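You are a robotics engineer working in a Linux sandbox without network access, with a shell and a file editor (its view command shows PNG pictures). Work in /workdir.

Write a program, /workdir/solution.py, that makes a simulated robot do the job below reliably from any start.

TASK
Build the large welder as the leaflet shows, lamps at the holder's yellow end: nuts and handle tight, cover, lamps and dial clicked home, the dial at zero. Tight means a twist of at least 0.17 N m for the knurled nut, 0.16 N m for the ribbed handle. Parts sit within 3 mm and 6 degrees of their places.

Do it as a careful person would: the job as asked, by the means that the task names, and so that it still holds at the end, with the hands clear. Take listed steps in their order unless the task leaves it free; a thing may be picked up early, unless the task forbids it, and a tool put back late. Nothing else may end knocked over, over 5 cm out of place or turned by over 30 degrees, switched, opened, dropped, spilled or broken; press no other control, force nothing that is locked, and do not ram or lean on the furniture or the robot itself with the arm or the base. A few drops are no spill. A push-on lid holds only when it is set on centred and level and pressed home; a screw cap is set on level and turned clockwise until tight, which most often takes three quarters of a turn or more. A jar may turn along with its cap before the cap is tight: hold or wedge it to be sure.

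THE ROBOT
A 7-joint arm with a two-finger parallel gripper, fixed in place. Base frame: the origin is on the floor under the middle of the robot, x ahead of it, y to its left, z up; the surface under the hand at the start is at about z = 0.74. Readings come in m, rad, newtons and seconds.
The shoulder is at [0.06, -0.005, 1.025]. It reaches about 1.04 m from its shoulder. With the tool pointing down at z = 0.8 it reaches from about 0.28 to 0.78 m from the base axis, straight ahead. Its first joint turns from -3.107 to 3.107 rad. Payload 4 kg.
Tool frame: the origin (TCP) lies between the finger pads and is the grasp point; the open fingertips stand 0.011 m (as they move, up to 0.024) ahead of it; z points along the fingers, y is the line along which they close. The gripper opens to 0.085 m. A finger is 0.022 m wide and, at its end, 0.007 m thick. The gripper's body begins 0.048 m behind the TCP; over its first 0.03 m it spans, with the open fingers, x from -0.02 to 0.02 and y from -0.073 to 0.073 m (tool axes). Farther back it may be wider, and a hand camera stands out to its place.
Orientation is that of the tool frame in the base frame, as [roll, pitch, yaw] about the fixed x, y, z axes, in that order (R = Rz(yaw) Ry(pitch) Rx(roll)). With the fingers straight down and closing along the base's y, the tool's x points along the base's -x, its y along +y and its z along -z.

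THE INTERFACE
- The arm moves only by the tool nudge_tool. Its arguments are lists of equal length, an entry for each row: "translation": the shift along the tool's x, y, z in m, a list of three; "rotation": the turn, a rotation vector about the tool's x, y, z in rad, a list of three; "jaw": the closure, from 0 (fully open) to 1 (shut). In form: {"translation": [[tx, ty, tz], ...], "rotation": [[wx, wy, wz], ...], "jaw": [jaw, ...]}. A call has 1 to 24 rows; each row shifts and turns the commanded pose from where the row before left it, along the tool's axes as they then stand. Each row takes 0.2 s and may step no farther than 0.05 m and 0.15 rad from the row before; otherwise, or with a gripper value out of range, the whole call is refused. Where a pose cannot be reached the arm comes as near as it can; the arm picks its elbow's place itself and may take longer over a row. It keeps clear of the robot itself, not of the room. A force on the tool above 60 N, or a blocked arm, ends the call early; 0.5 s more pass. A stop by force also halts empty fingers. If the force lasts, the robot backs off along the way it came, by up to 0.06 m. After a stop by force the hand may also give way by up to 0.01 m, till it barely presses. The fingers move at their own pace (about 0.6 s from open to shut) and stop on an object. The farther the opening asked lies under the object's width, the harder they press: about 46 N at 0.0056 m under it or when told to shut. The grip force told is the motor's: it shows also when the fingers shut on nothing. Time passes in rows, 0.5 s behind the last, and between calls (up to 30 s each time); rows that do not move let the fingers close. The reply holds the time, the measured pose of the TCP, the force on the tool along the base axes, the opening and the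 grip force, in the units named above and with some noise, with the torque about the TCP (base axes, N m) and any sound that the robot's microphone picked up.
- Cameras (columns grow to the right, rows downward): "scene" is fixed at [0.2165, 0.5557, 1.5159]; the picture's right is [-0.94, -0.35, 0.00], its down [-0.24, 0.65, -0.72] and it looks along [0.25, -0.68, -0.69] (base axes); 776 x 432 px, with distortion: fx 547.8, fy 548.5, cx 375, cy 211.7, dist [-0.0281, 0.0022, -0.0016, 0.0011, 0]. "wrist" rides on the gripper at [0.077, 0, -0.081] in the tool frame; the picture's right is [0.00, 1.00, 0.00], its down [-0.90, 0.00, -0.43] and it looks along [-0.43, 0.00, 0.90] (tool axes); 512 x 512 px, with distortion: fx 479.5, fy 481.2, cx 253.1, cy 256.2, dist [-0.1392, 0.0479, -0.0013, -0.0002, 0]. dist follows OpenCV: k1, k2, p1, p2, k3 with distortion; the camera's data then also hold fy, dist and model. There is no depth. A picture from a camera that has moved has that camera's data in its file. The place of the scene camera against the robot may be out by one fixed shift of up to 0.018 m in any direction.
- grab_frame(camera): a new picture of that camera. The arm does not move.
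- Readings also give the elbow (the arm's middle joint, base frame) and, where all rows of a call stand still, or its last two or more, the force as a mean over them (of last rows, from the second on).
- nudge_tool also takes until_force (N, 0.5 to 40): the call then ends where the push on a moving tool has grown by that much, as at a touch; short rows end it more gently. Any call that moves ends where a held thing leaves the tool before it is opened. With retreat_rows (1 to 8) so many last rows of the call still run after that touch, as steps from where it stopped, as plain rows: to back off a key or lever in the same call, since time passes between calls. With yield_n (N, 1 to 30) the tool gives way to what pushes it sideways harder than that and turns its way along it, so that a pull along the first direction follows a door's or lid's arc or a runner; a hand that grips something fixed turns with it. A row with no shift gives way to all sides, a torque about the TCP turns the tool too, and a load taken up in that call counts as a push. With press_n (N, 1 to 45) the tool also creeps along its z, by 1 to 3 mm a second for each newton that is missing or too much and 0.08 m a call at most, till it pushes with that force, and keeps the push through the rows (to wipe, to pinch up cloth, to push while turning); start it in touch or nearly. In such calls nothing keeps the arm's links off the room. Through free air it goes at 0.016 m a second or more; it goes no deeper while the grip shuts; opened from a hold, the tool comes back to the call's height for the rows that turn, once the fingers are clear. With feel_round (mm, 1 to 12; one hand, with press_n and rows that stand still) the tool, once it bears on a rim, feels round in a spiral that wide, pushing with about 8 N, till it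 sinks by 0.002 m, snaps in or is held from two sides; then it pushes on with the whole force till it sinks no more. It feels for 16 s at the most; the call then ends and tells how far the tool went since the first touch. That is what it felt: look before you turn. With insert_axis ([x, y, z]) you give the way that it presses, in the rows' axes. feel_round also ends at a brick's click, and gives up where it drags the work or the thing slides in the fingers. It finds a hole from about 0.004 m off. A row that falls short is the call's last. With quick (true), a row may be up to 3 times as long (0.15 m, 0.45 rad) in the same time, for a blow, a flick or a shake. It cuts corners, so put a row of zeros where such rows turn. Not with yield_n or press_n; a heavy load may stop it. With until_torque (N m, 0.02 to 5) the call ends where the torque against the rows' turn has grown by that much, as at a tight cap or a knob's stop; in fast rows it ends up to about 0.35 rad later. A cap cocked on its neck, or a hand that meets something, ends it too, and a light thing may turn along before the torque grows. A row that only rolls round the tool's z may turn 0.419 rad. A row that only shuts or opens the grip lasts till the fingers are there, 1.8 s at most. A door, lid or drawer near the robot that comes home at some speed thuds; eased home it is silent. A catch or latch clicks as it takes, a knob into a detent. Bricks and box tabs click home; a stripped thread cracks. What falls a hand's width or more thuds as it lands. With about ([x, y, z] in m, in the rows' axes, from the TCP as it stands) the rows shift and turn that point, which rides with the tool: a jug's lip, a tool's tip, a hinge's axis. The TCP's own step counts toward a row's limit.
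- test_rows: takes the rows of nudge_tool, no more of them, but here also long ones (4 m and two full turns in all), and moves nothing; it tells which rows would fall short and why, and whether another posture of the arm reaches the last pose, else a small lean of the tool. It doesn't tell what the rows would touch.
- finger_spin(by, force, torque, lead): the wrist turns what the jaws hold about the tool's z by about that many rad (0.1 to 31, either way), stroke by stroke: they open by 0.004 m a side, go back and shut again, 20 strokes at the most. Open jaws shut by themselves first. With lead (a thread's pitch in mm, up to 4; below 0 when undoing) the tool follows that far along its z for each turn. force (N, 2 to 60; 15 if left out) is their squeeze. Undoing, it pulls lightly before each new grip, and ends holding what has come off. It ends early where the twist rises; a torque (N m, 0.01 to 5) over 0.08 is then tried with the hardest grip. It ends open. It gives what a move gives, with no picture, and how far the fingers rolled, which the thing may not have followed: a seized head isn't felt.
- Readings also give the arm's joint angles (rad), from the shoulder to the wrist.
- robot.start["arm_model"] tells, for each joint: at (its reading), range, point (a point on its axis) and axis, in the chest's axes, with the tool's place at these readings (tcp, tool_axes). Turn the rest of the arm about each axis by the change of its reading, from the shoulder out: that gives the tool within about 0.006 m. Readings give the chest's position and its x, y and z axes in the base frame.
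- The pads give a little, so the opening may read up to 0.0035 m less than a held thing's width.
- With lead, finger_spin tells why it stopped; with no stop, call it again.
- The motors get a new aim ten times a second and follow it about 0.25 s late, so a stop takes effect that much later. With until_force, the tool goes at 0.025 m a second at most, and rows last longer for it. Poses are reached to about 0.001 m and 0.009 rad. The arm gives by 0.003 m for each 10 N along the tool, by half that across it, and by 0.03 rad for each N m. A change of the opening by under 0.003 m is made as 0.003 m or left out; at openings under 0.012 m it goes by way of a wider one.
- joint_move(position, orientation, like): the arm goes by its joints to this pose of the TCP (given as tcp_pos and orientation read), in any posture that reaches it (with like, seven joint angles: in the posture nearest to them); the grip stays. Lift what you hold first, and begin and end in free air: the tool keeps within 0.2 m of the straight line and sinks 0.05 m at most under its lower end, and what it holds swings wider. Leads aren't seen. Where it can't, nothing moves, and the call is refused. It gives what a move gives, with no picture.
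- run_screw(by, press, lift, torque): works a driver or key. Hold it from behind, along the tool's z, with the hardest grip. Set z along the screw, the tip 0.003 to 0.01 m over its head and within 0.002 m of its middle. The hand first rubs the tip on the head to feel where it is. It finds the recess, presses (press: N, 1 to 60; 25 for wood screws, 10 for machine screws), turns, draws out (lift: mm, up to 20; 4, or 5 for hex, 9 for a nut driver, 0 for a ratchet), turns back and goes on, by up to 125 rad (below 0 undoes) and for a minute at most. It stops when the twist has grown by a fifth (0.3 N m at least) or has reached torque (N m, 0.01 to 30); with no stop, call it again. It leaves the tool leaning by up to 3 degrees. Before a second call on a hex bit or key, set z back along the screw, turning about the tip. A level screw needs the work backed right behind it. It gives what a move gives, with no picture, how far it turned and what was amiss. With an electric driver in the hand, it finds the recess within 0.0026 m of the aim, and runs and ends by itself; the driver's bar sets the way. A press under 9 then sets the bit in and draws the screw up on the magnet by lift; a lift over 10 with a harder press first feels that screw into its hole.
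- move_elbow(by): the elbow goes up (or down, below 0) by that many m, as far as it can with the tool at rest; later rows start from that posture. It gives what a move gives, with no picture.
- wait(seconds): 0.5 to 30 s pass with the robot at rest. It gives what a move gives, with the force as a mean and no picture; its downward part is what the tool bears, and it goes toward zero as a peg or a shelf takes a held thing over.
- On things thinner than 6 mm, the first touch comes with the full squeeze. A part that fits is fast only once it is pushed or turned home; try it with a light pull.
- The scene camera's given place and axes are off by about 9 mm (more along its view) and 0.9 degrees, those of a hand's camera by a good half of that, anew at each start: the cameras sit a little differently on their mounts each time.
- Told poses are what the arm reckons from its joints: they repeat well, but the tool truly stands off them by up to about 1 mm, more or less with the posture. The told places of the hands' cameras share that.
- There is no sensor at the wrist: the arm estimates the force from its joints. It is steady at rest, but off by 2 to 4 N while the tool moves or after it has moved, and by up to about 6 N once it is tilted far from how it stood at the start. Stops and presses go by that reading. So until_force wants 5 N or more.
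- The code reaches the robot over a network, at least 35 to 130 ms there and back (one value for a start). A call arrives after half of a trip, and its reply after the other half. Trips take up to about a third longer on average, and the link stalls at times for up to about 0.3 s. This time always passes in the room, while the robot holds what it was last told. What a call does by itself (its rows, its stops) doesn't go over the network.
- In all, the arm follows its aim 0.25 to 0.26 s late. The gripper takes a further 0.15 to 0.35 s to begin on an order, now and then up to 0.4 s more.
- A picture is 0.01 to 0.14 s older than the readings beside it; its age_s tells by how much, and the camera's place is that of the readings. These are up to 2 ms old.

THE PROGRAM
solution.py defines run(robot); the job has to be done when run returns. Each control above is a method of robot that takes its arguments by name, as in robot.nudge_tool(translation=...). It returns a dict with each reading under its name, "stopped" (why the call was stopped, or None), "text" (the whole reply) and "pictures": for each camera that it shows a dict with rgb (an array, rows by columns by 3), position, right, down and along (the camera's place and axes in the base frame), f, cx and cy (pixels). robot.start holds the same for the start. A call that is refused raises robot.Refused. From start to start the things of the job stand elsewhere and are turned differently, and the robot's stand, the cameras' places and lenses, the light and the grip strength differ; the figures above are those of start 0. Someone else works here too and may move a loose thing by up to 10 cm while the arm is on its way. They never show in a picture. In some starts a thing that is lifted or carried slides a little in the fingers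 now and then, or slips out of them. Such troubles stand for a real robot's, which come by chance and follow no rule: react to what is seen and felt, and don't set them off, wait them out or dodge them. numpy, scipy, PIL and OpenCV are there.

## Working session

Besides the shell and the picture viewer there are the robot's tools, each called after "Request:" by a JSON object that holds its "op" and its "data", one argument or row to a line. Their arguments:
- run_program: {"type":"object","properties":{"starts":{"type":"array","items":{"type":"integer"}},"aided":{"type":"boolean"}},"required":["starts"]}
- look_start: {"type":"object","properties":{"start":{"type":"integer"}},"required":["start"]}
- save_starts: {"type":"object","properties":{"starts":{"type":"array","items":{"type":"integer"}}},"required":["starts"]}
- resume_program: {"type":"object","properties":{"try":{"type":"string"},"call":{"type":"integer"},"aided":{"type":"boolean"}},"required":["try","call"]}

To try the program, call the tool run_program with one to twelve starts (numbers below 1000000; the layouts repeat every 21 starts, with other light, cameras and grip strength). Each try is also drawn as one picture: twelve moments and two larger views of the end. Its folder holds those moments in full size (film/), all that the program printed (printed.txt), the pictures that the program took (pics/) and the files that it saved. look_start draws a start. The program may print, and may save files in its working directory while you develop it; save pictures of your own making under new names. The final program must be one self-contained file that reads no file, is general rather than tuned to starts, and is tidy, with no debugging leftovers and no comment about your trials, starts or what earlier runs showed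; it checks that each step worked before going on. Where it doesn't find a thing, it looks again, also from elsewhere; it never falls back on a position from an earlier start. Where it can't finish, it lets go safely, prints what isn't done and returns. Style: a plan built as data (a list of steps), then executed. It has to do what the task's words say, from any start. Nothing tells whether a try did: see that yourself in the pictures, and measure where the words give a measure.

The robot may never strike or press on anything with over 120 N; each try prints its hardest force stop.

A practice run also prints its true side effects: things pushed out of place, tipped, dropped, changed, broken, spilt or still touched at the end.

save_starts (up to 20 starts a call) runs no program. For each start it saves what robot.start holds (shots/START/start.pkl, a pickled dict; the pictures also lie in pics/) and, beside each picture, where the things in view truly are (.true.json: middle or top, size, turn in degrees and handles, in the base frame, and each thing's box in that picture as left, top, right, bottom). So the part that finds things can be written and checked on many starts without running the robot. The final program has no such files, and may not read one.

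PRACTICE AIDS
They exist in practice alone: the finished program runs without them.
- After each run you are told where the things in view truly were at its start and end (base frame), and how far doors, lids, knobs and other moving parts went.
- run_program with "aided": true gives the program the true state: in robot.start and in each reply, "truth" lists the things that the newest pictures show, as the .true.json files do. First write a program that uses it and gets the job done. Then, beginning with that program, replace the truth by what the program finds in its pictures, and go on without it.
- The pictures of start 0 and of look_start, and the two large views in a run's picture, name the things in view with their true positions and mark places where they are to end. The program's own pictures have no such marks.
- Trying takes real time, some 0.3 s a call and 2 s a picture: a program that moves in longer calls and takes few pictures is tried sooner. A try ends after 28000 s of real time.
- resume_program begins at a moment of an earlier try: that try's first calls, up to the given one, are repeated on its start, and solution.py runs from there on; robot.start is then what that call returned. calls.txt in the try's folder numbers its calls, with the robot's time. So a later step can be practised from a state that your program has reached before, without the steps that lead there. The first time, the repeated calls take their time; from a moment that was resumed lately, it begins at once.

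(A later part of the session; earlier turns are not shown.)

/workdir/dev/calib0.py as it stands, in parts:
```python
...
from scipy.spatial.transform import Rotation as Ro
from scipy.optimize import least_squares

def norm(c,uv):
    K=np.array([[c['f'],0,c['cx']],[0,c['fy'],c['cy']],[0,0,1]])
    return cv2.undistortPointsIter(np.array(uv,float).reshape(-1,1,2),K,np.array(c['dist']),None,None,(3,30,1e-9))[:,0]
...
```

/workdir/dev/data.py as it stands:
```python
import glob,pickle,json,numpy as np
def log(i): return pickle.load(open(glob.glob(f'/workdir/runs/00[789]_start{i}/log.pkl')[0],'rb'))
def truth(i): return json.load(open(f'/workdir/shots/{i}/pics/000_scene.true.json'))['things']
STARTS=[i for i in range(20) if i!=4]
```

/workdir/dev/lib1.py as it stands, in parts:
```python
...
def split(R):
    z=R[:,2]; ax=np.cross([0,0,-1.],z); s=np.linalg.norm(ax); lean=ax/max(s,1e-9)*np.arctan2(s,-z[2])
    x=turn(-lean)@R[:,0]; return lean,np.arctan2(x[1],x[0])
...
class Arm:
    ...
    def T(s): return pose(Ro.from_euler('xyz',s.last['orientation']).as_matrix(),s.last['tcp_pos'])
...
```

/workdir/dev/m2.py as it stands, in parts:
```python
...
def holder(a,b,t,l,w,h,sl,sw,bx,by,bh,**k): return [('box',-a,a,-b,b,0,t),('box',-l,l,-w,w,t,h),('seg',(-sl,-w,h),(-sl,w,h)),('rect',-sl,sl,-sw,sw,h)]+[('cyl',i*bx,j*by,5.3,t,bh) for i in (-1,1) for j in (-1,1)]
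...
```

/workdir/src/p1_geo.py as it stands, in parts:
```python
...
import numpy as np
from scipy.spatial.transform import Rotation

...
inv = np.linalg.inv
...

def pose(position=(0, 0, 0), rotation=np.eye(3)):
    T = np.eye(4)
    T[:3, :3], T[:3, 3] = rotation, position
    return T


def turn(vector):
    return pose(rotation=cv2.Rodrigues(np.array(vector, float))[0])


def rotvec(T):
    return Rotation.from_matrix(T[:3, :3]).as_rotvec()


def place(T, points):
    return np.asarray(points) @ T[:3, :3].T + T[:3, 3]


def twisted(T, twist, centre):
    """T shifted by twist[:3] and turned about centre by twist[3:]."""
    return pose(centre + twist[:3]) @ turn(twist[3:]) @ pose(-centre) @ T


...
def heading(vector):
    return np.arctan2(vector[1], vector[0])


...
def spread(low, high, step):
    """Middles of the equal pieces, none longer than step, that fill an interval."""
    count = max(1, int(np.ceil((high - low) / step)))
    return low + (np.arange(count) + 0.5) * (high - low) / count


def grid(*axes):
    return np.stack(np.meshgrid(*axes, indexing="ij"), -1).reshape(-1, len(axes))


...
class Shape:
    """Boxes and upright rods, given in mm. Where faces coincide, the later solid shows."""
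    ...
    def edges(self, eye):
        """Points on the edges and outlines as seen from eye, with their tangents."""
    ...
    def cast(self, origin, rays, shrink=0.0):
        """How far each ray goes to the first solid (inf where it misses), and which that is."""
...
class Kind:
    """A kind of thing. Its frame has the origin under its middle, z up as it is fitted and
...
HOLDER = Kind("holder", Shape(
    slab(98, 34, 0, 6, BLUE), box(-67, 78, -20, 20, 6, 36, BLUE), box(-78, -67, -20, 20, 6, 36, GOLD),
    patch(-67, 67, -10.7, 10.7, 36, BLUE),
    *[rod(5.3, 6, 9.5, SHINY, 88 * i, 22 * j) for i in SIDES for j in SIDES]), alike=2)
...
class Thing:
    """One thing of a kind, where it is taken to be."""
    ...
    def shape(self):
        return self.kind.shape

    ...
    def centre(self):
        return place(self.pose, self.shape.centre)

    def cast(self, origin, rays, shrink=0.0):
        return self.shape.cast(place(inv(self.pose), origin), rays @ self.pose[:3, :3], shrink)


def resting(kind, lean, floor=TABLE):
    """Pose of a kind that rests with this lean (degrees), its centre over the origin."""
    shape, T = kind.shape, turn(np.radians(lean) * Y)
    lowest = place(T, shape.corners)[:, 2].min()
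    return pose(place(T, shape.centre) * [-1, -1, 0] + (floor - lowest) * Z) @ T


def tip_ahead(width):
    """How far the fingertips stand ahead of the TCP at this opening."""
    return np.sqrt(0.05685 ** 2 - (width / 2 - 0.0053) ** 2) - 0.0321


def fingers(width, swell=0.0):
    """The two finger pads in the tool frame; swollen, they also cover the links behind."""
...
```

View /workdir/view/a.png

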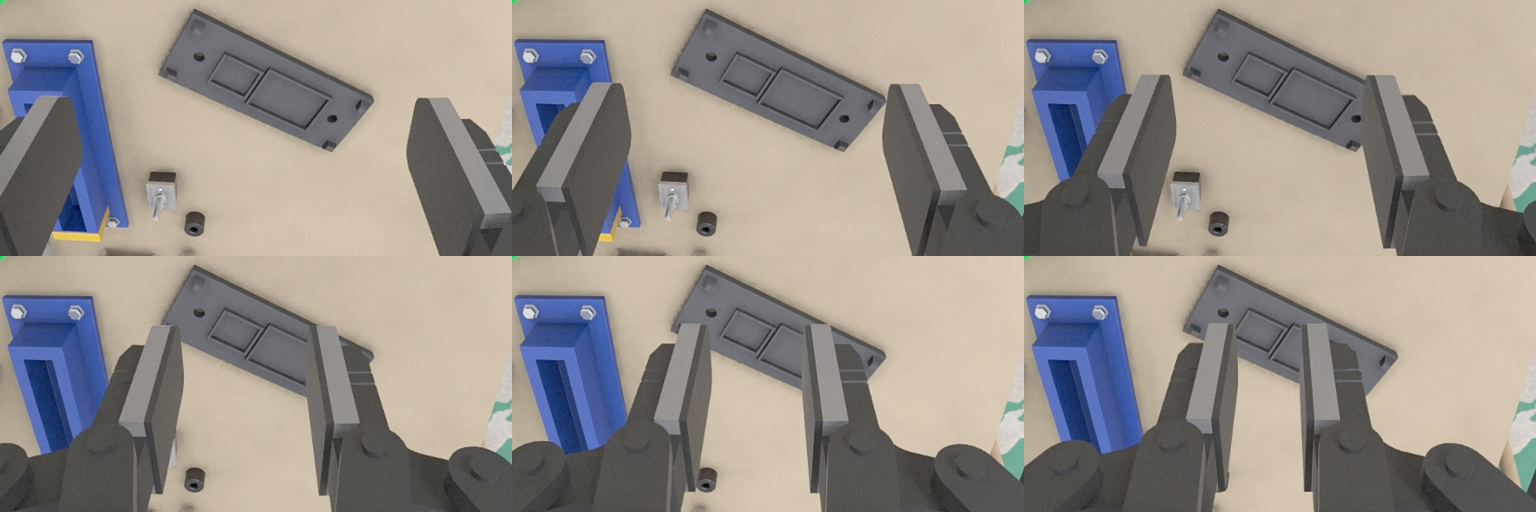

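```bash
cd /workdir/src; cat > p2_see.py <<'EOF'


# ---------------------------------------------------------------- pictures

SIZE, FOCAL = 544, 480.0
LENS = np.array([[FOCAL, 0, (SIZE - 1) / 2], [0, FOCAL, (SIZE - 1) / 2], [0, 0, 1]])

# Colours as (brightness, red less green, blue less green) in logarithms, relative to the
# bench top: label, mean, spread, weight.
PALETTE = (
    (BENCH, (0.0, 0.0, 0.0), (0.2, 0.015, 0.025), 10),
    (BENCH, (-0.45, 0.02, 0.0), (0.25, 0.025, 0.04), 2),
    (BLUE, (-0.8, -0.5, 0.95), (0.4, 0.15, 0.2), 1),
    (GOLD, (-0.4, 0.15, -0.8), (0.3, 0.1, 0.3), 1),
    (GREEN, (-0.8, -1.7, -0.7), (0.4, 0.5, 0.25), 1),
    (RED, (-0.6, 1.3, 0.3), (0.3, 0.35, 0.15), 1),
    (BLACK, (-1.3, -0.08, 0.17), (0.35, 0.05, 0.1), 1),
    (WHITE, (0.15, -0.05, 0.11), (0.25, 0.02, 0.03), 1),
    (GREY, (0.1, -0.11, 0.22), (0.3, 0.02, 0.04), 1),
    (WOOD, (-0.5, 0.2, -0.13), (0.3, 0.05, 0.06), 1),
)

# How well a pixel's label (column) suits a model's colour (row).
SUITS = np.eye(12, dtype=np.float32)
SUITS[WHITE, GREY] = 0.5
SUITS[GREY, WHITE] = 0.7
SUITS[SHINY, [GREY, WHITE, BLACK, BENCH, GOLD]] = 1, 1, 0.8, 0.7, 0.5
SUITS[HOLE, [BLACK, BENCH, WOOD]] = 1, 0.5, 0.5
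SUITS[PAPER, [WHITE, GREY, BLACK, BLUE, GREEN, RED, GOLD]] = 1, 1, 0.6, 0.6, 0.6, 0.6, 0.6


def tones(rgb):
    light = np.log(cv2.GaussianBlur(rgb.astype(np.float32), (0, 0), 0.7) + 8)
    return cv2.transform(light, np.array([[1 / 3, 1 / 3, 1 / 3], [1, -1, 0], [0, -1, 1]]))


def bench_tone(rgb):
    """The colour of the bench top, which fills most of a picture of the work."""
    tone = tones(rgb)[::4, ::4].reshape(-1, 3)
    tan = (tone[:, 0] > 4) & (abs(tone[:, 1] - 0.14) < 0.16) & (abs(tone[:, 2] + 0.25) < 0.18)
    return np.median(tone[tan] if tan.any() else tone, axis=0)


def classify(rgb, bench):
    tone = cv2.split(tones(rgb) - bench)
    best = np.full(rgb.shape[:2], np.inf, np.float32)
    labels = np.zeros(rgb.shape[:2], np.uint8)
    for label, mean, width, weight in PALETTE:
        misfit = sum(np.square((t - m) / w) for t, m, w in zip(tone, mean, width))
        cost = (misfit + 6) * float(np.prod(width) / weight) ** 0.22
        labels[cost < best] = label
        best = np.minimum(best, cost)
    return labels


def camera_pose(picture):
    axes = np.c_[picture["right"], picture["down"], picture["along"]]
    return pose(picture["position"], Rotation.from_matrix(axes).as_matrix())


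def lens_of(picture):
    matrix = [[picture["f"], 0, picture["cx"]], [0, picture.get("fy", picture["f"]), picture["cy"]], [0, 0, 1]]
    return np.array(matrix, float), np.array(picture.get("dist", [0] * 5), float)


class View:
    """A picture of the hand camera with its distortion taken out."""

    def __init__(self, picture, tool, width, bench, mount):
        maps = cv2.initUndistortRectifyMap(*lens_of(picture), None, LENS, (SIZE, SIZE), cv2.CV_32FC1)
        rows, columns = picture["rgb"].shape[:2]
        self.rgb = cv2.remap(picture["rgb"], *maps, cv2.INTER_CUBIC, borderMode=cv2.BORDER_REPLICATE)
        self.inside = (maps[0] > 2) & (maps[0] < columns - 3) & (maps[1] > 2) & (maps[1] < rows - 3)
        self.labels = classify(self.rgb, bench)
        self.tool, self.width, self.told = tool, width, camera_pose(picture)
        self.fingers = Thing(fingers(width), tool)
        self.remount(mount)

    def remount(self, mount):
        self.pose = self.told @ mount
        self.eye = self.pose[:3, 3]
        self.open = self.inside.copy()
        hand = Thing(fingers(self.width, swell=1.0), self.tool)
        for low, high in zip(hand.shape.low, hand.shape.high):
            outline = cv2.convexHull(np.rint(self.project(place(hand.pose, grid(*zip(low, high))))).astype(np.int32))
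            cv2.fillConvexPoly(self.open.view(np.uint8), outline, 0)
        self.free = self.open.copy()

    def project(self, points):
        local = (points - self.eye) @ self.pose[:3, :3]
        return FOCAL * local[..., :2] / np.maximum(local[..., 2:], 0.01) + LENS[:2, 2]

    def rays(self, pixels):
        return np.c_[(pixels - LENS[:2, 2]) / FOCAL, np.ones(len(pixels))] @ self.pose[:3, :3].T

    def shows(self, points, mask=None):
        pixels = np.rint(self.project(points)).astype(int)
        u, v = np.clip(pixels, 0, SIZE - 1).T
        return (self.open if mask is None else mask)[v, u] & (pixels[:, 0] == u) & (pixels[:, 1] == v)

    def draw(self, thing, cells=48):
        """The thing's colours (-1 beside it) on a window of the picture, and that window."""
        outline = self.project(place(thing.pose, thing.shape.corners))
        low, high = np.clip(outline.min(0), 0, SIZE), np.clip(outline.max(0), 0, SIZE)
        step = max(1, round(np.sqrt(np.prod(high - low)) / cells))
        low, high = np.clip([low - 3 * step - 3, high + 3 * step + 3], 0, SIZE).astype(int)
        columns, rows = (np.arange(a, b, step) for a, b in zip(low, high))
        depth, solid = thing.cast(self.eye, self.rays(grid(rows, columns)[:, ::-1]))
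        colours = np.where(depth < np.inf, thing.shape.colour[solid], -1).reshape(len(rows), len(columns))
        return colours, np.s_[low[1]:high[1]:step, low[0]:high[0]:step]

    def explain(self, thing):
        """Takes the pixels that a known thing accounts for out of further searches."""
        colours, (rows, columns) = self.draw(thing, cells=110)
        window = np.s_[rows.start:rows.stop, columns.start:columns.stop]
        labels = self.labels[window]
        for colour in np.unique(colours[colours >= 0]):
            area = cv2.resize(np.uint8(colours == colour), None, fx=rows.step, fy=rows.step,
                              interpolation=cv2.INTER_NEAREST)
            area = cv2.dilate(area, np.ones((rows.step + 4,) * 2, np.uint8))[:labels.shape[0], :labels.shape[1]]
            self.free[window] &= ~((area > 0) & (SUITS[colour, labels] > 0) & (labels != BENCH))


# ---------------------------------------------------------------- fitting models to pictures

def edge_terms(thing, view, blur, others=()):
    """Matches the thing's visible edges with the picture's, within about blur pixels. Gives
    the edge points, pixels moved per metre moved, offsets in pixels and weights."""
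    eye = place(inv(thing.pose), view.eye)
    points, tangents = thing.shape.edges(eye)
    world = place(thing.pose, points)
    keep = np.flatnonzero(view.shows(world, view.inside if thing is view.fingers else None))
    for cover in (thing, *others):
        if len(keep):
            keep = keep[cover.cast(view.eye, world[keep] - view.eye, 0.15 * MM)[0] > 0.999]
    if not len(keep):
        return np.zeros((0, 3)), np.zeros((0, 3)), np.zeros(0), np.zeros(0)
    world, sight = world[keep], world[keep] - view.eye
    across = np.cross(sight, tangents[keep] @ thing.pose[:3, :3].T)
    normal = across @ view.pose[:3, :2]
    length = norm(normal, axis=1, keepdims=True) + 1e-9
    slopes = FOCAL * across / length / (sight @ view.pose[:3, 2:3])
    steps = np.arange(-2.5 * blur - 1.5, 2.5 * blur + 1.6, 0.5)
    probes = np.float32(view.project(world)[:, None] + (normal / length)[:, None] * steps[:, None])
    profile = np.float32(cv2.remap(view.rgb, probes[..., 0], probes[..., 1], cv2.INTER_CUBIC))
    contrast = norm(profile[:, 3:] - profile[:, :-3], axis=2) / ((profile[:, 3:] + profile[:, :-3]).mean(2) + 60)
    before, here, after = contrast[:, :-2], contrast[:, 1:-1], contrast[:, 2:]
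    peak = (here > before) & (here >= after)
    offsets = steps[1:-4] + 0.75 + 0.25 * (after - before) / np.where(peak, 2 * here - before - after, 1)
    votes = peak * here ** 2 / (here ** 2 + 0.07 ** 2) * np.exp(-0.5 * (offsets / blur) ** 2)
    total = votes.sum(1)
    weights = total / (total + 0.15) * np.minimum(1, 3 * length[:, 0] / norm(sight, axis=1))
    return world, slopes, (votes * offsets).sum(1) / (total + 1e-9), weights


def jacobian(points, slopes, centre):
    return np.c_[slopes, np.cross(points - centre, slopes)]


def slide(thing, rise=0.0):
    """Freedom of a thing at rest: likely twists (rows), in the base frame."""
    spins = thing.kind.same != 0 or abs(thing.pose[2, 2]) < 0.9
    return np.diag([0.01, 0.01, rise, 0, 0, 0.2 * spins])


def fit(thing, views, freedom=None, others=(), blurs=(4, 3, 2, 1.5, 1, 0.8, 0.8)):
    """A copy of the thing, moved within its freedom till its edges lie on those seen."""
    freedom = slide(thing) if freedom is None else freedom
    moved, amounts = Thing(thing.kind, thing.pose), np.zeros(len(freedom))
    for blur in blurs:
        stiffness, pull = np.eye(len(freedom)), -amounts
        for view in views:
            points, slopes, offsets, weights = edge_terms(moved, view, blur, others)
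            J = jacobian(points, slopes, moved.centre) @ freedom.T
            stiffness = stiffness + (J.T * weights) @ J / blur ** 2
            pull = pull + J.T @ (weights * offsets) / blur ** 2
        amounts = amounts + np.linalg.solve(stiffness, pull) * (1.4 if blur > 1 else 1)
        moved.pose = twisted(thing.pose, amounts @ freedom, thing.centre)
    return moved


def edge_score(thing, views, others=()):
    """The share of the thing's visible edges that the pictures bear out."""
    weights = np.concatenate([edge_terms(thing, view, 0.8, others)[3] for view in views])
    return weights.sum() / (len(weights) + 5)


def colour_score(thing, views):
    """How well the thing's colours fill its outline, and how far they end there."""
    counts, hits, beside, spill, total = np.zeros(12), np.zeros(12), 1.0, 0.0, 1.0
    for view in views:
        colours, window = view.draw(thing)
        labels, free, within = view.labels[window], view.free[window], colours >= 0
        if not within.any():
            continue
        total += (within & view.open[window]).sum()
        counts += np.bincount(colours[within & free], minlength=12)
        hits += np.bincount(colours[within & free], SUITS[colours, labels][within & free], 12)
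        near, far = (cv2.dilate(np.uint8(within), np.ones((k, k), np.uint8)) > 0 for k in (3, 7))
        beside += (far & ~near & view.open[window]).sum()
        spill += (far & ~near & free & (labels != BENCH)).sum()
    weights = np.sqrt(counts) * np.where(np.isin(np.arange(12), (SHINY, HOLE)), 0.4, 1)
    filled = (weights * hits / (counts + 1e-9)).sum() / (weights.sum() + 1e-9)
    return filled * (1 - 0.8 * spill / beside) * min(1, 2.5 * counts.sum() / total)


def rate(thing, views, others=()):
    thing.score = colour_score(thing, views) * np.sqrt(edge_score(thing, views, others)) if views else 0.0
    return thing


def best_views(thing, views, most=4):
    """The views that show most of the thing, and largest."""
    probes = place(thing.pose, (thing.shape.corners + 2 * thing.shape.centre) / 3)
    worth = [view.shows(probes).mean() ** 2 / norm(view.eye - thing.centre) for view in views]
    return [views[i] for i in np.argsort(worth)[::-1][:most] if worth[i] > 0.3 * max(worth)]


def plan_view(kind, lean, floor):
    """Sample points of a resting kind as seen from above, with colours and weights; those
    just outside it expect bare bench."""
    thing = Thing(kind, resting(kind, lean, floor))
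    reach = place(thing.pose, kind.shape.corners)[:, :2].max(0)
    step = max(2 * MM, np.sqrt(np.prod(reach)) / 4)
    inner = grid(*(spread(-r, r, step) for r in reach))
    outer = grid(*(spread(-r - 1.2 * step, r + 1.2 * step, step) for r in reach))
    flat = np.vstack([inner, outer])
    depth, solid = thing.cast(np.c_[flat, np.full(len(flat), 2.0)], np.tile(-Z, (len(flat), 1)))
    hit = depth < np.inf
    top = np.flatnonzero(hit[:len(inner)])
    gaps = norm(flat[:, None] - flat[top], axis=2)
    rim = np.flatnonzero(~hit & (gaps.min(1) > 0.9 * step) & (gaps.min(1) < 1.9 * step))[::2]
    heights = 2.0 - depth[np.r_[top, top[gaps[rim].argmin(1)]]]
    colours = np.r_[kind.shape.colour[solid[top]], np.full(len(rim), BENCH)]
    weights = np.r_[np.full(len(top), 0.7 / len(top)), np.full(len(rim), 0.3 / len(rim))]
    return thing.pose, np.c_[flat[np.r_[top, rim]], heights], colours, weights


def scan(kind, lean, views, low, high, most, floor=TABLE):
    """The likeliest poses of a resting kind with its centre between two corners."""
    rest, points, colours, weights = plan_view(kind, lean, floor)
    cell = max(2 * MM, kind.shape.radius / 40)
    rim = int(kind.shape.radius * 1.5 / cell) + 4
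    columns, rows = np.ceil((high - low)[:2] / cell).astype(int)
    size = (columns + 2 * rim, rows + 2 * rim)
    layers = {}

    def layer(colour, level):
        if (colour, level) not in layers:
            plane = np.array([[cell, 0, low[0] - rim * cell], [0, cell, low[1] - rim * cell], [0, 0, level * 2 * cell], [0, 0, 1]])
            suits = np.resize(np.uint8(SUITS[colour] * 100), 256)
            sums = np.zeros((size[1], size[0], 2), np.float32)
            for view in views:
                pair = cv2.merge([cv2.LUT(view.labels, suits) * view.free, view.free.view(np.uint8)])
                sums += cv2.warpPerspective(pair, LENS @ (inv(view.pose) @ plane)[:3], size,
                                            flags=cv2.INTER_NEAREST | cv2.WARP_INVERSE_MAP)
            layers[colour, level] = (sums[..., 0] / 100 + (0.3 if colour == BENCH else 0.1)) / (sums[..., 1] + 0.3)
        return layers[colour, level]

    period = 2 * PI / kind.same if kind.same else 2 * PI * (lean % 180 != 0)
    best, best_yaw = np.zeros((2, rows, columns), np.float32)
    for yaw in spread(0, period, np.clip(2.2 * cell / kind.shape.radius, 0.05, 0.4)):
        total = np.zeros_like(best)
        shifts = np.rint(place(turn(yaw * Z), points)[:, :2] / cell).astype(int) + rim
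        for (i, j), height, colour, weight in zip(shifts, points[:, 2], colours, weights):
            cv2.scaleAdd(layer(colour, round(height / 2 / cell))[j:j + rows, i:i + columns], weight, total, total)
        best_yaw[total > best] = yaw
        best = np.maximum(best, total)
    found = []
    while len(found) < most and best.max() > 0.5:
        j, i = np.unravel_index(best.argmax(), best.shape)
        found.append(Thing(kind, pose((low[0] + i * cell, low[1] + j * cell, 0)) @ turn(best_yaw[j, i] * Z) @ rest, best[j, i]))
        cv2.circle(best, (int(i), int(j)), int(0.5 * kind.shape.radius / cell), 0, -1)
    return found


def variants(thing):
    """The poses that could be taken for this one: turned about z, or end for end."""
    lying = abs(thing.pose[2, 2]) < 0.5 and thing.kind.same == 0
    turns = 2 if lying else thing.kind.alike
    return [Thing(thing.kind, twisted(thing.pose, np.r_[0, 0, 0, Z * 2 * PI * k / turns], thing.centre))
            for k in range(turns)]


def settle(thing, views, others=()):
    """The best fit among a rough pose and its variants."""
    views = best_views(thing, views)
    options = variants(thing)
    if len(options) > 2:
        options = variants(fit(thing, views, others=others))
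        options = sorted(options, key=lambda option: -colour_score(option, views))[:2]
    return max((rate(fit(option, views, others=others), views, others) for option in options),
               key=lambda option: option.score)


def calibrate(holder, views, mount):
    """Fits the camera's place on the hand and the holder's on the bench together."""
    leeway = np.r_[[0.006] * 3, [0.012] * 3, 0.01, 0.01, 0.001, 1e-4, 1e-4, 0.1]
    start, amounts = holder.pose, np.zeros(12)
    for blur in (8, 6, 5, 4, 3, 2, 2, 1.5, 1, 1, 0.8, 0.8, 0.8):
        stiffness, pull = np.diag(leeway ** -2.0), -amounts / leeway ** 2
        for view, moves in itertools.product(views, (1, 0)):
            points, slopes, offsets, weights = edge_terms(holder if moves else view.fingers, view, blur)
            camera = -jacobian(place(inv(view.pose), points), slopes @ view.pose[:3, :3], 0)
            J = np.c_[camera, moves * jacobian(points, slopes, holder.pose[:3, 3])]
            stiffness = stiffness + (J.T * weights) @ J / blur ** 2
            pull = pull + J.T @ (weights * offsets) / blur ** 2
        amounts = amounts + np.linalg.solve(stiffness, pull) * (1.4 if blur > 1 else 1)
        holder.pose = twisted(start, amounts[6:], start[:3, 3])
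        better = mount @ twisted(np.eye(4), amounts[:6], np.zeros(3))
        for view in views:
            view.remount(better)
    return better
EOF
cat > /workdir/dev/off.py <<'EOF'
import sys,pickle,time
for f in ('p1_geo','p2_see'): exec(compile(open(f'/workdir/src/{f}.py').read(),f,'exec'))
from data import *
cv2.setNumThreads(1)
np.set_printoptions(precision=2,suppress=True,linewidth=170)
COL=np.array([(120,150,170),(200,60,20),(0,200,255),(0,200,0),(0,0,255),(0,0,0),(255,255,255),(200,150,200),(20,70,130)],np.uint8)
def load(i,mount=np.eye(4),names=('survey','calib')):
    L=log(i); b=bench_tone(L[12]['cam']['rgb'])
    return [View(l['cam'],l['T'],min(l['w'],.085),b,mount) for l in L if l['name'] in names],b
def over(view,things,im=None,k=1,col=(255,0,255)):
    im=cv2.resize(view.rgb[:,:,::-1],None,fx=k,fy=k,interpolation=cv2.INTER_CUBIC) if im is None else im
    for t in things:
        P=edge_terms(t,view,1,[o for o in things if o is not t])[0]
        for p in (view.project(P)+.5)*k-.5: cv2.circle(im,(int(p[0]*16),int(p[1]*16)),10,col,-1,cv2.LINE_AA,4)
    return im
def crop(view,t,size=200,others=(),m=1.25,dots=True):
    c=view.project(t.centre); h=m*t.shape.radius*FOCAL/((t.centre-view.eye)@view.pose[:3,2]); k=size/2/h
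    im=cv2.warpAffine(view.rgb[:,:,::-1],np.array([[k,0,size/2-k*c[0]],[0,k,size/2-k*c[1]]]),(size,size),flags=cv2.INTER_CUBIC)
    im=(255*(im/255.)**.7).astype(np.uint8)
    if dots:
        for p in (view.project(edge_terms(t,view,1,others)[0])-c)*k+size/2: cv2.circle(im,(int(p[0]*16),int(p[1]*16)),11,(255,0,255),-1,cv2.LINE_AA,4)
    return im
def txt(im,s,y=12): cv2.putText(im,s,(2,y),0,.4,(0,255,255),1,cv2.LINE_AA); return im
def sheet(ims,n=4,name='a.png'):
    while len(ims)%n: ims=ims+[ims[0]*0]
    cv2.imwrite('/workdir/view/'+name,np.vstack([np.hstack(ims[i:i+n]) for i in range(0,len(ims),n)]))
def yawof(T): return np.degrees(heading(T[:3,0] if abs(T[2,2])>.5 else T[:3,2]))
def desc(t): return '%s (%.1f %.1f %.1f) yaw %.1f up %.2f s %.2f'%(t.kind.name,*(t.centre*1000),yawof(t.pose),t.pose[2,2],t.score)
EOF
cd /workdir/dev; cat > t1.py <<'EOF'
from off import *
t=time.time(); V,b=load(0); print(time.time()-t,b)
ims=[]
for v in (V[3],V[6],V[7]):
    ims.append(cv2.resize(v.rgb[:,:,::-1],(450,450)))
for v in (V[3],V[6],V[7]):
    ims.append(cv2.resize((COL[v.labels]*(.4+.6*v.open[...,None])).astype(np.uint8),(450,450)))
sheet(ims,3)
t=time.time(); c=scan(HOLDER,0,V[12:13],np.array([.4,-.4]),np.array([.8,.1]),3); print(time.time()-t,[desc(x) for x in c])
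t=time.time(); h=settle(c[0],V[12:13]); print(time.time()-t,desc(h))
t=time.time(); M=calibrate(h,V[10:],np.eye(4)); print(time.time()-t,desc(rate(h,V[10:])),M[:3,3]*1000,rotvec(M)*1000)
EOF
python3 t1.py
```

```text
0.39446401596069336 [ 4.98  0.1  -0.18]
0.08445906639099121 ['holder (600.0 -89.4 758.0) yaw -89.2 up 1.00 s 0.89', 'holder (597.4 -150.0 758.0) yaw 86.1 up 1.00 s 0.70', 'holder (600.0 -28.9 758.0) yaw -89.2 up 1.00 s 0.68']
0.04076027870178223 holder (599.3 -88.8 758.0) yaw -90.1 up 1.00 s 0.77
0.29628586769104004 holder (600.9 -89.3 756.5) yaw -88.9 up 1.00 s 0.82 [ 1.36 -1.02 -1.5 ] [  2.01  -0.34 -18.73]
```

View /workdir/view/a.png

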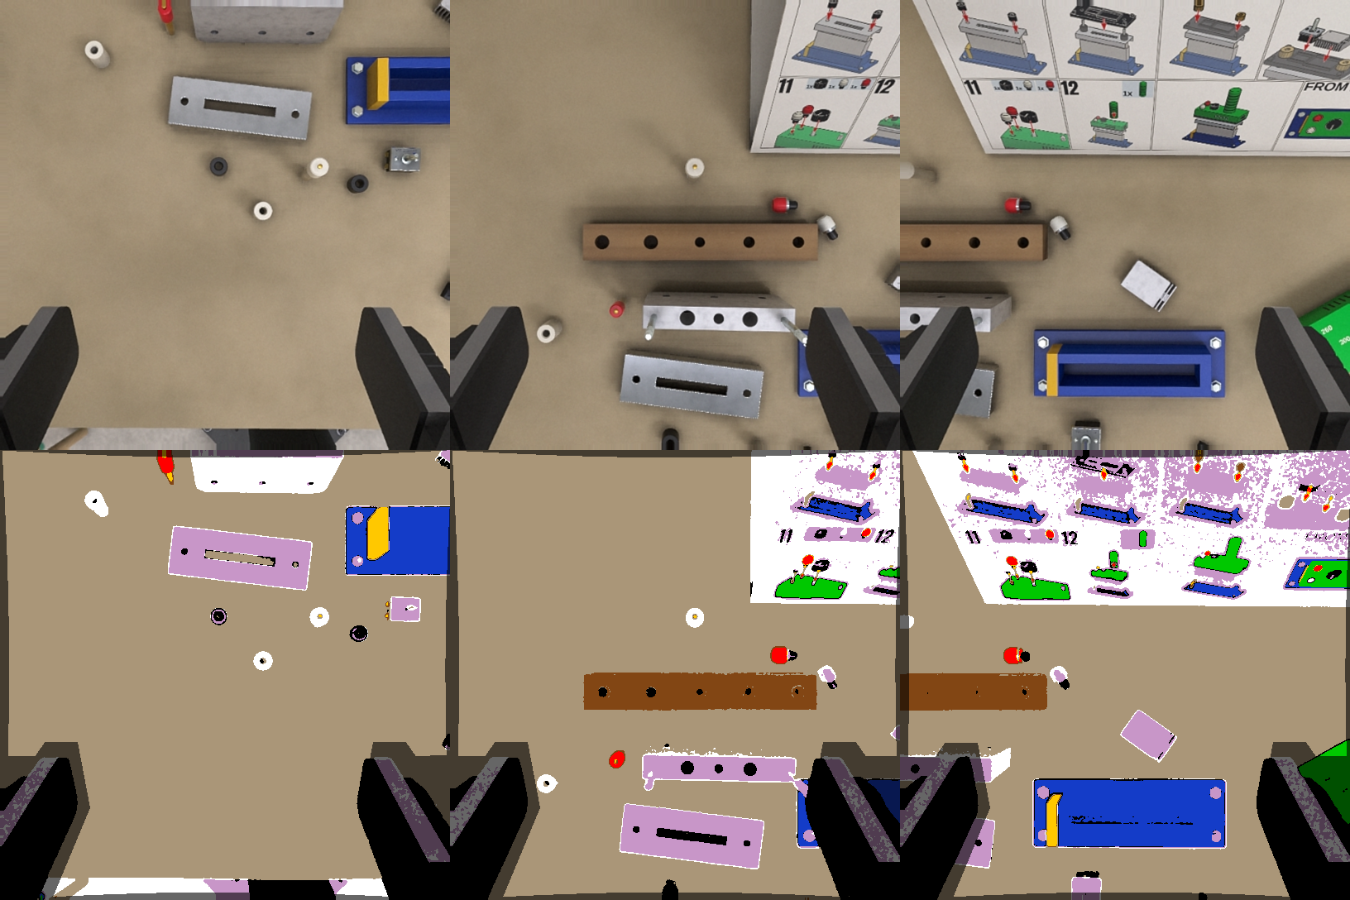

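```bash
cd /workdir/dev; cat > t2.py <<'EOF'
from off import *
import off
ims=[]
for i in STARTS:
    V,b=load(i,names=('calib',))
    c=scan(HOLDER,0,V[2:3],np.array([.4,-.4]),np.array([.8,.1]),1); h=settle(c[0],V[2:3])
    M=calibrate(h,V,np.eye(4)); print(i,desc(rate(h,V))[7:],'e %.2f f %.2f'%(edge_score(h,V),np.mean([edge_score(v.fingers,[v]) for v in V])),M[:3,3]*1000,rotvec(M)*1000,end=' | ')
    if i in(0,5,9):
        im=over(V[1],[h,V[1].fingers],k=2); im=(255*(im/255.)**.6).astype(np.uint8); ims.append(np.hstack([im[700:1088,:260],im[700:1088,-260:]]))
    for v in V: v.fingers=Thing(v.fingers.kind,pose((0,0,5))@v.tool)
    M=calibrate(h,V,M); print('%.1f %.1f e %.2f'%(h.centre[2]*1000,yawof(h.pose),edge_score(h,V)),M[:3,3]*1000,rotvec(M)*1000)
sheet(ims,3)
EOF
python3 t2.py
```

```text
0 (600.9 -89.3 756.5) yaw -88.9 up 1.00 s 0.82 e 0.79 f 0.50 [ 1.36 -1.02 -1.5 ] [  2.01  -0.34 -18.73] | 757.0 -90.9 e 0.80 [ 6.14 -1.86 -2.8 ] [ -2.19 -18.33  12.94]
1 (551.7 -237.4 756.6) yaw -91.4 up 1.00 s 0.64 e 0.61 f 0.32 [ 3.95 -2.52  6.07] [-20.54 -20.7   13.5 ] | 756.3 -90.4 e 0.80 [-2.73  1.77 15.28] [-3.51  5.4  -3.87]
2 (595.5 -138.0 757.6) yaw -92.1 up 1.00 s 0.48 e 0.47 f 0.41 [ 2.4  -3.62 -1.29] [-7.83 -7.9  24.12] | 756.6 -91.4 e 0.78 [ 3.58 -3.44 -2.73] [12.89 -8.7  12.77]
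3 (548.1 -194.3 756.2) yaw -89.5 up 1.00 s 0.45 e 0.40 f 0.30 [ 0.02  1.73 -0.44] [17.34 -2.01 -3.8 ] | 758.1 -89.3 e 0.53 [ 8.22  3.13 -8.93] [ 24.49 -36.5  -14.4 ]
5 (554.2 -195.0 753.1) yaw -91.5 up 1.00 s 0.51 e 0.56 f 0.53 [ 0.71  3.1  -0.24] [19.48 -4.85 18.77] | 753.2 -89.3 e 0.60 [ 5.63 -1.17 -6.77] [  2.5  -20.84 -22.04]
6 (552.1 -135.2 756.4) yaw -90.1 up 1.00 s 0.52 e 0.53 f 0.29 [0.27 0.42 1.48] [10.52  3.12  9.09] | 755.4 -90.4 e 0.55 [ 4.43 -4.06  2.14] [-1.51 -8.41 13.31]
7 (549.7 -249.0 755.3) yaw -89.4 up 1.00 s 0.43 e 0.56 f 0.48 [-1.77 -0.41 -0.78] [  1.1   10.25 -13.71] | 756.5 -90.4 e 0.60 [ 5.39  0.64 -5.55] [  3.6  -16.09   1.48]
8 (550.9 -239.2 756.2) yaw -89.8 up 1.00 s 0.78 e 0.80 f 0.46 [2.02 1.96 0.44] [11.52 -1.37 -3.98] | 756.8 -90.6 e 0.80 [ 4.1   2.51 -0.53] [12.49 -9.33  7.8 ]
9 (599.6 -140.0 756.8) yaw -89.9 up 1.00 s 0.77 e 0.80 f 0.50 [-0.6  -0.7   0.11] [ 1.16 -0.09  5.51] | 757.2 -90.1 e 0.81 [ 0.39 -0.86 -0.69] [-0.18 -3.84  6.78]
10 (549.1 -139.6 758.2) yaw -88.0 up 1.00 s 0.78 e 0.77 f 0.41 [-2.59 -0.51  6.81] [ -3.07  16.9  -21.61] | 757.4 -89.5 e 0.79 [0.9  0.69 8.1 ] [3.47 3.13 0.36]
11 (551.4 -189.9 756.4) yaw -90.4 up 1.00 s 0.83 e 0.80 f 0.51 [ 0.7  -0.09  2.6 ] [18.78 -5.79  5.46] | 756.0 -90.8 e 0.80 [ 2.06 -1.51  3.06] [ 13.78 -10.87  10.74]
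12 (600.0 -239.4 756.5) yaw -89.7 up 1.00 s 0.80 e 0.78 f 0.43 [-0.95  0.01  5.99] [12.84 10.58 -1.18] | 755.9 -90.6 e 0.79 [ 0.83 -1.79  6.98] [ 6.65  3.79 13.62]
13 (549.7 -90.8 757.6) yaw -92.4 up 1.00 s 0.69 e 0.65 f 0.42 [ 5.19 -3.73  5.93] [-17.82 -35.8   30.95] | 756.5 -90.1 e 0.77 [-2.67 -0.05  9.95] [-0.41 -4.66  0.84]
14 (549.4 -141.0 755.8) yaw -90.0 up 1.00 s 0.83 e 0.77 f 0.52 [-0.56  0.65  0.37] [-0.86 10.98 -3.  ] | 756.0 -90.4 e 0.77 [ 1.08  0.23 -0.09] [-2.65  4.78  3.6 ]
15 (550.1 -141.0 754.3) yaw -90.2 up 1.00 s 0.70 e 0.70 f 0.49 [ 0.79  2.3  -0.09] [ 16.23 -15.16   5.6 ] | 756.8 -90.3 e 0.82 [-3.    0.94 -6.95] [ 7.53 -0.47 10.94]
16 (548.8 -241.0 752.4) yaw -90.5 up 1.00 s 0.64 e 0.59 f 0.39 [ 0.09 -1.47 -3.66] [-11.06  -4.97   5.28] | 756.9 -89.0 e 0.79 [ -3.64   2.9  -13.33] [ -2.48   8.92 -20.29]
17 (604.0 -193.0 755.2) yaw -90.4 up 1.00 s 0.58 e 0.51 f 0.34 [-0.24 -0.93 -1.24] [-6.42 -1.4   2.27] | 756.6 -91.1 e 0.79 [-1.81  3.92 -3.06] [ 1.6  -5.61 13.15]
18 (600.4 -140.0 756.7) yaw -90.1 up 1.00 s 0.77 e 0.79 f 0.59 [0.26 0.6  1.37] [7.03 4.46 2.22] | 757.1 -90.9 e 0.79 [3.28 0.62 0.59] [ 6.38 -7.11 13.53]
19 (596.2 -83.4 755.0) yaw -90.4 up 1.00 s 0.50 e 0.62 f 0.49 [ 0.83  0.58 -0.15] [ 1.82  1.75 10.97] | 757.3 -90.4 e 0.67 [ 1.1  -2.09 -5.31] [-10.62   2.62  11.28]
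```

View /workdir/view/a.png

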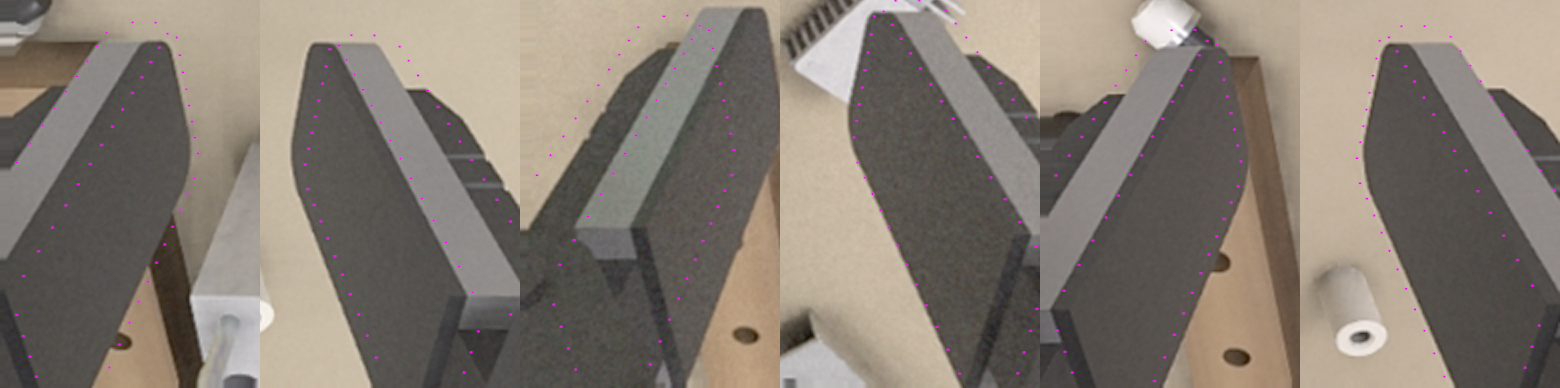

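```bash
cd /workdir/src; python3 - <<'EOF'
s=open('p2_see.py').read()
i=s.index('def calibrate(')
s=s[:i]+'''LOOSE = np.diag([0.02] * 3 + [0.05] * 3)
LEEWAY = np.r_[0.006, 0.006, 0.01, [0.012] * 3, 0.02, 0.02, 0.001, 1e-4, 1e-4, 0.1]


def rough_mount(holder, views):
    """A first guess of the camera's place on the hand, from the holder as each view has it."""
    seen = []
    for view in views:
        for guess in scan(HOLDER, 0, [view], holder.centre - 0.05, holder.centre + 0.05, 1):
            own = rate(fit(settle(guess, [view]), [view], LOOSE, blurs=(4, 4, 3, 3, 2, 2, 1, 1)), [view])
            if own.score > 0.5:
                seen.append((view, view.project(place(own.pose, own.shape.corners))))

    def misfit(amounts):
        corners = place(twisted(holder.pose, amounts[6:], holder.centre), holder.shape.corners)
        mount = twisted(np.eye(4), amounts[:6], np.zeros(3))
        local = [place(inv(view.told @ mount), corners) for view, _ in seen]
        errors = [FOCAL * p[:, :2] / p[:, 2:] + LENS[:2, 2] - pixels for p, (_, pixels) in zip(local, seen)]
        return np.r_[np.ravel(errors), amounts / LEEWAY]

    amounts = least_squares(misfit, np.zeros(12), x_scale=LEEWAY, loss="soft_l1").x
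    holder.pose = twisted(holder.pose, amounts[6:], holder.centre)
    return twisted(np.eye(4), amounts[:6], np.zeros(3))


def calibrate(holder, views):
    """Fits the camera's place on the hand and the holder's on the bench together."""
    mount, amounts = rough_mount(holder, views), np.zeros(12)
    start, better = holder.pose, mount
    for blur in (4, 4, 3, 3, 2, 2, 1.5, 1.5, 1, 1, 0.8, 0.8, 0.8):
        stiffness, pull = np.diag(LEEWAY ** -2.0), -amounts / LEEWAY ** 2
        for view in views:
            view.remount(better)
            for thing in (holder, view.fingers):
                points, slopes, offsets, weights = edge_terms(thing, view, blur)
                camera = -jacobian(place(inv(view.pose), points), slopes @ view.pose[:3, :3], 0)
                J = np.c_[camera, (thing is holder) * jacobian(points, slopes, start[:3, 3])]
                stiffness = stiffness + (J.T * weights) @ J / blur ** 2
                pull = pull + J.T @ (weights * offsets) / blur ** 2
        amounts = amounts + np.linalg.solve(stiffness, pull) * (1.4 if blur > 1 else 1)
        holder.pose = twisted(start, amounts[6:], start[:3, 3])
        better = mount @ twisted(np.eye(4), amounts[:6], np.zeros(3))
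    for view in views:
        view.remount(better)
    return better
'''
open('p2_see.py','w').write(s)
s=open('p1_geo.py').read()
s=s.replace("from scipy.spatial","from scipy.optimize import least_squares\nfrom scipy.spatial")
open('p1_geo.py','w').write(s)
EOF
cd /workdir/dev; cat > t2.py <<'EOF'
from off import *
ims=[]; Ms={}
for i in STARTS:
    V,b=load(i); C=V[10:]
    c=scan(HOLDER,0,C[2:3],np.array([.4,-.4]),np.array([.8,.1]),1); h=settle(c[0],C[2:3])
    use=[v for v in V if v.shows(place(h.pose,h.shape.corners)).mean()>.6]
    F=[v.fingers for v in V]
    for v in V: v.fingers=Thing(v.fingers.kind,pose((0,0,5))@v.tool)
    M=calibrate(h,use); Ms[i]=(M,h.pose)
    print(i,len(use),desc(rate(h,C))[7:],'e %.2f'%(edge_score(h,use)),M[:3,3]*1000,rotvec(M)*1000,end=' ')
    for v,f in zip(V,F): v.fingers=f; v.remount(M)
    print('f %.2f'%np.mean([edge_score(v.fingers,[v]) for v in C]))
    if i in(0,5,9):
        im=over(C[1],[h,C[1].fingers],k=2); im=(255*(im/255.)**.6).astype(np.uint8); ims.append(np.hstack([im[700:1088,:260],im[700:1088,-260:]]))
sheet(ims,3); pickle.dump(Ms,open('mounts.pkl','wb'))
EOF
python3 t2.py
```

```text
0 8 (600.8 -89.8 757.0) yaw -90.0 up 1.00 s 0.83 e 0.81 [ 4.73 -1.85 -2.48] [ -1.96 -12.99  -2.66] f 0.49
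1 8 (550.8 -241.0 756.3) yaw -90.0 up 1.00 s 0.79 e 0.81 [-3.45  1.37 15.25] [-5.32  8.44 -9.12] f 0.44
2 8 (599.9 -138.5 757.0) yaw -90.0 up 1.00 s 0.80 e 0.79 [ 0.93 -4.77 -2.81] [ 7.61  1.13 -9.25] f 0.44
3 8 (551.5 -189.3 757.0) yaw -89.9 up 1.00 s 0.77 e 0.78 [ -5.61  -4.03 -10.06] [ 5.83  0.96 -1.75] f 0.41
5 8 (550.7 -189.0 756.4) yaw -90.0 up 1.00 s 0.78 e 0.81 [-3.98  0.13 -9.2 ] [-6.73 -3.27 -7.75] f 0.59
6 8 (549.5 -140.3 756.4) yaw -89.9 up 1.00 s 0.80 e 0.79 [5.65 0.27 2.85] [0.16 3.05 6.05] f 0.39
7 8 (549.4 -239.8 756.5) yaw -90.0 up 1.00 s 0.78 e 0.80 [-5.01  0.83 -5.48] [  6.   -12.37  -2.54] f 0.57
8 8 (550.9 -239.2 756.9) yaw -89.9 up 1.00 s 0.78 e 0.82 [ 2.83  1.08 -0.6 ] [ 6.82 -4.41 -2.53] f 0.47
9 8 (599.5 -140.0 757.3) yaw -89.9 up 1.00 s 0.78 e 0.82 [-0.09 -1.66 -0.61] [-3.46 -1.96  5.13] f 0.45
10 8 (549.8 -139.5 757.5) yaw -89.9 up 1.00 s 0.80 e 0.81 [ 0.86 -0.76  8.12] [-2.71  3.5   8.4 ] f 0.48
11 8 (551.5 -189.6 756.1) yaw -89.9 up 1.00 s 0.84 e 0.81 [ 0.62 -2.35  3.35] [10.51 -5.39 -3.26] f 0.49
12 7 (600.2 -239.5 756.2) yaw -90.1 up 1.00 s 0.77 e 0.81 [-0.07 -2.83  6.75] [2.33 7.51 4.18] f 0.45
13 8 (550.0 -90.6 756.6) yaw -90.1 up 1.00 s 0.75 e 0.78 [-3.02 -0.92  9.94] [-4.1  -3.23  0.36] f 0.40
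14 8 (549.5 -141.0 756.0) yaw -90.0 up 1.00 s 0.83 e 0.78 [ 0.68  0.27 -0.37] [-2.43  6.36 -3.94] f 0.49
15 8 (549.9 -140.1 757.0) yaw -90.1 up 1.00 s 0.79 e 0.82 [-4.34  0.02 -6.5 ] [3.88 4.62 9.9 ] f 0.57
16 8 (548.8 -240.0 757.0) yaw -90.0 up 1.00 s 0.78 e 0.80 [ -2.52   2.38 -13.39] [-4.37  4.7  -3.89] f 0.37
17 7 (601.2 -190.5 756.8) yaw -90.0 up 1.00 s 0.77 e 0.81 [-3.27  3.44 -3.22] [-0.63  0.43 -4.12] f 0.43
18 8 (600.4 -140.0 757.2) yaw -90.0 up 1.00 s 0.77 e 0.80 [ 1.43 -0.48  0.72] [ 2.06  0.12 -0.83] f 0.56
19 8 (598.6 -89.5 756.4) yaw -89.9 up 1.00 s 0.81 e 0.83 [ 4.73 -1.9  -5.58] [ 2.12 11.19  1.87] f 0.60
```

View /workdir/view/a.png

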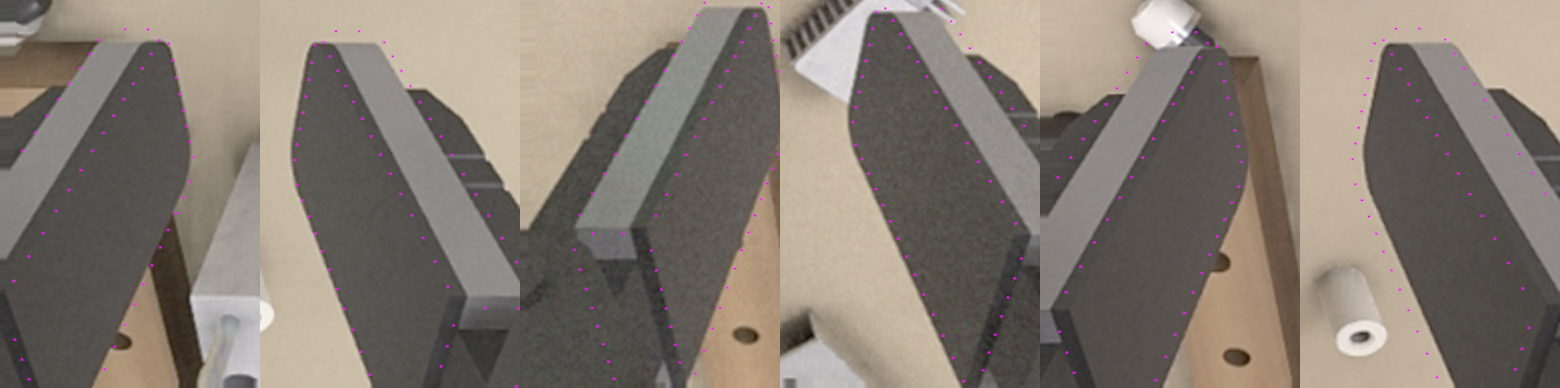

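```bash
cd /workdir/dev; cat > t3.py <<'EOF'
from off import *
Ms=pickle.load(open('mounts.pkl','rb'))
def model(p,width=.085):
    a,s,t,L,dz,c1,c2,dy=p; tip=tip_ahead(width)/MM+dz; inner=width/2/MM+dy; S=[]
    for side in SIDES:
        y=sorted(side*np.array([inner,inner+s])); S+=[box(-a,a,*y,tip-L,tip-c1,BLACK),box(-a+c2,a-c2,*y,tip-c1-1,tip,BLACK)]
        y=sorted(side*np.array([inner+s,inner+t])); S+=[box(-a,a,*y,tip-L,tip-c1,BLACK)]
    sh=Shape(*S); return Kind('f',sh)
VV={}
for i in STARTS:
    V,b=load(i,Ms[i][0],('calib',)); VV[i]=V[1:5:1]
p=np.array([11,1.3,7,37.5,0,1.2,1.5,0.]); d={i:np.zeros(6) for i in STARTS}
sig=np.r_[[.0008]*3,[.004]*3]
for blur in (5,5,4,4,3,3,2,2,1.5,1.5,1,1,1,.8,.8,.8):
    n=len(p); H=np.zeros((n+6*19,)*2); g=np.zeros(n+6*19); H[:n,:n]=np.eye(n)/1.**2; K=model(p); sc=[]
    Kd=[model(p+np.eye(n)[k]*1e-4) for k in range(n)]
    for j,i in enumerate(STARTS):
        sl=slice(n+6*j,n+6*j+6); H[sl,sl]+=np.diag(sig**-2.); g[sl]-=d[i]/sig**2
        for v in VV[i]:
            v.fingers=Thing(K,v.tool@twisted(np.eye(4),d[i],np.zeros(3)))
            P,S,o,w=edge_terms(v.fingers,v,blur); w=w/4; sc.append(4*w.mean())
            loc=place(inv(v.fingers.pose),P); Sl=S@v.fingers.pose[:3,:3]
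            idx=norm(loc[:,None]-K.shape.rims[0],axis=2).argmin(1)
            J=np.zeros((len(P),n+6*19)); J[:,sl]=jacobian(loc,Sl,0)
            for k in range(n):
                if Kd[k].shape.rims[0].shape==K.shape.rims[0].shape: J[:,k]=((Kd[k].shape.rims[0]-K.shape.rims[0])[idx]*Sl).sum(1)/1e-4
            H+=(J.T*w)@J/blur**2; g+=J.T@(w*o)/blur**2
    if blur>2: H[:n,:n]+=np.eye(n)*1e4
    x=np.linalg.solve(H,g); p=p+x[:n]
    for j,i in enumerate(STARTS): d[i]=d[i]+x[n+6*j:n+6*j+6]
    print(blur,p,round(np.mean(sc),3))
D=np.array([d[i] for i in STARTS])*1000; print(D.mean(0),D.std(0)); print(D[:,1])
ims=[]
for i in (0,5,9):
    v=VV[i][0]; im=over(v,[v.fingers],k=2); im=(255*(im/255.)**.6).astype(np.uint8); ims.append(np.hstack([im[700:1088,:260],im[700:1088,-260:]]))
sheet(ims,3)
EOF
python3 t3.py
```

```text
5 [11.    1.29  7.   37.5   0.    1.2   1.5   0.  ] 0.903
5 [10.99  1.29  7.   37.5   0.    1.2   1.5   0.  ] 0.906
4 [10.99  1.28  7.   37.5   0.    1.2   1.5   0.  ] 0.888
4 [10.98  1.27  7.   37.5   0.    1.19  1.5   0.01] 0.89
3 [10.97  1.26  7.   37.5   0.    1.19  1.5   0.01] 0.858
3 [10.97  1.25  7.   37.5   0.01  1.19  1.5   0.01] 0.858
2 [10.99  1.21  7.02 37.79  1.12  1.    1.5   0.37] 0.791
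2 [10.95  1.17  6.99 37.85  1.27  0.82  1.5   0.45] 0.793
1.5 [10.93  1.16  6.96 37.85  1.3   0.7   1.5   0.48] 0.732
1.5 [10.92  1.15  6.92 37.85  1.32  0.59  1.5   0.5 ] 0.732
1 [10.91  1.17  6.88 37.79  1.21  0.51  1.5   0.47] 0.634
1 [10.91  1.18  6.85 37.75  1.17  0.43  1.5   0.47] 0.636
1 [10.91  1.2   6.83 37.72  1.14  0.35  1.5   0.46] 0.637
0.8 [10.91  1.21  6.81 37.68  1.07  0.3   1.5   0.45] 0.58
0.8 [10.91  1.22  6.79 37.66  1.05  0.25  1.5   0.45] 0.582
0.8 [10.91  1.23  6.77 37.64  1.02  0.2   1.5   0.44] 0.583
[-0.29  0.08 -0.    0.13 -0.53 -0.99] [0.61 0.55 0.38 2.08 1.1  2.76]
[ 0.43 -0.07  0.19 -1.    0.17  0.13  0.44 -0.37  0.54 -0.45  0.44 -0.56  0.53  0.6   0.62 -1.23  0.29  0.81  0.08]
```

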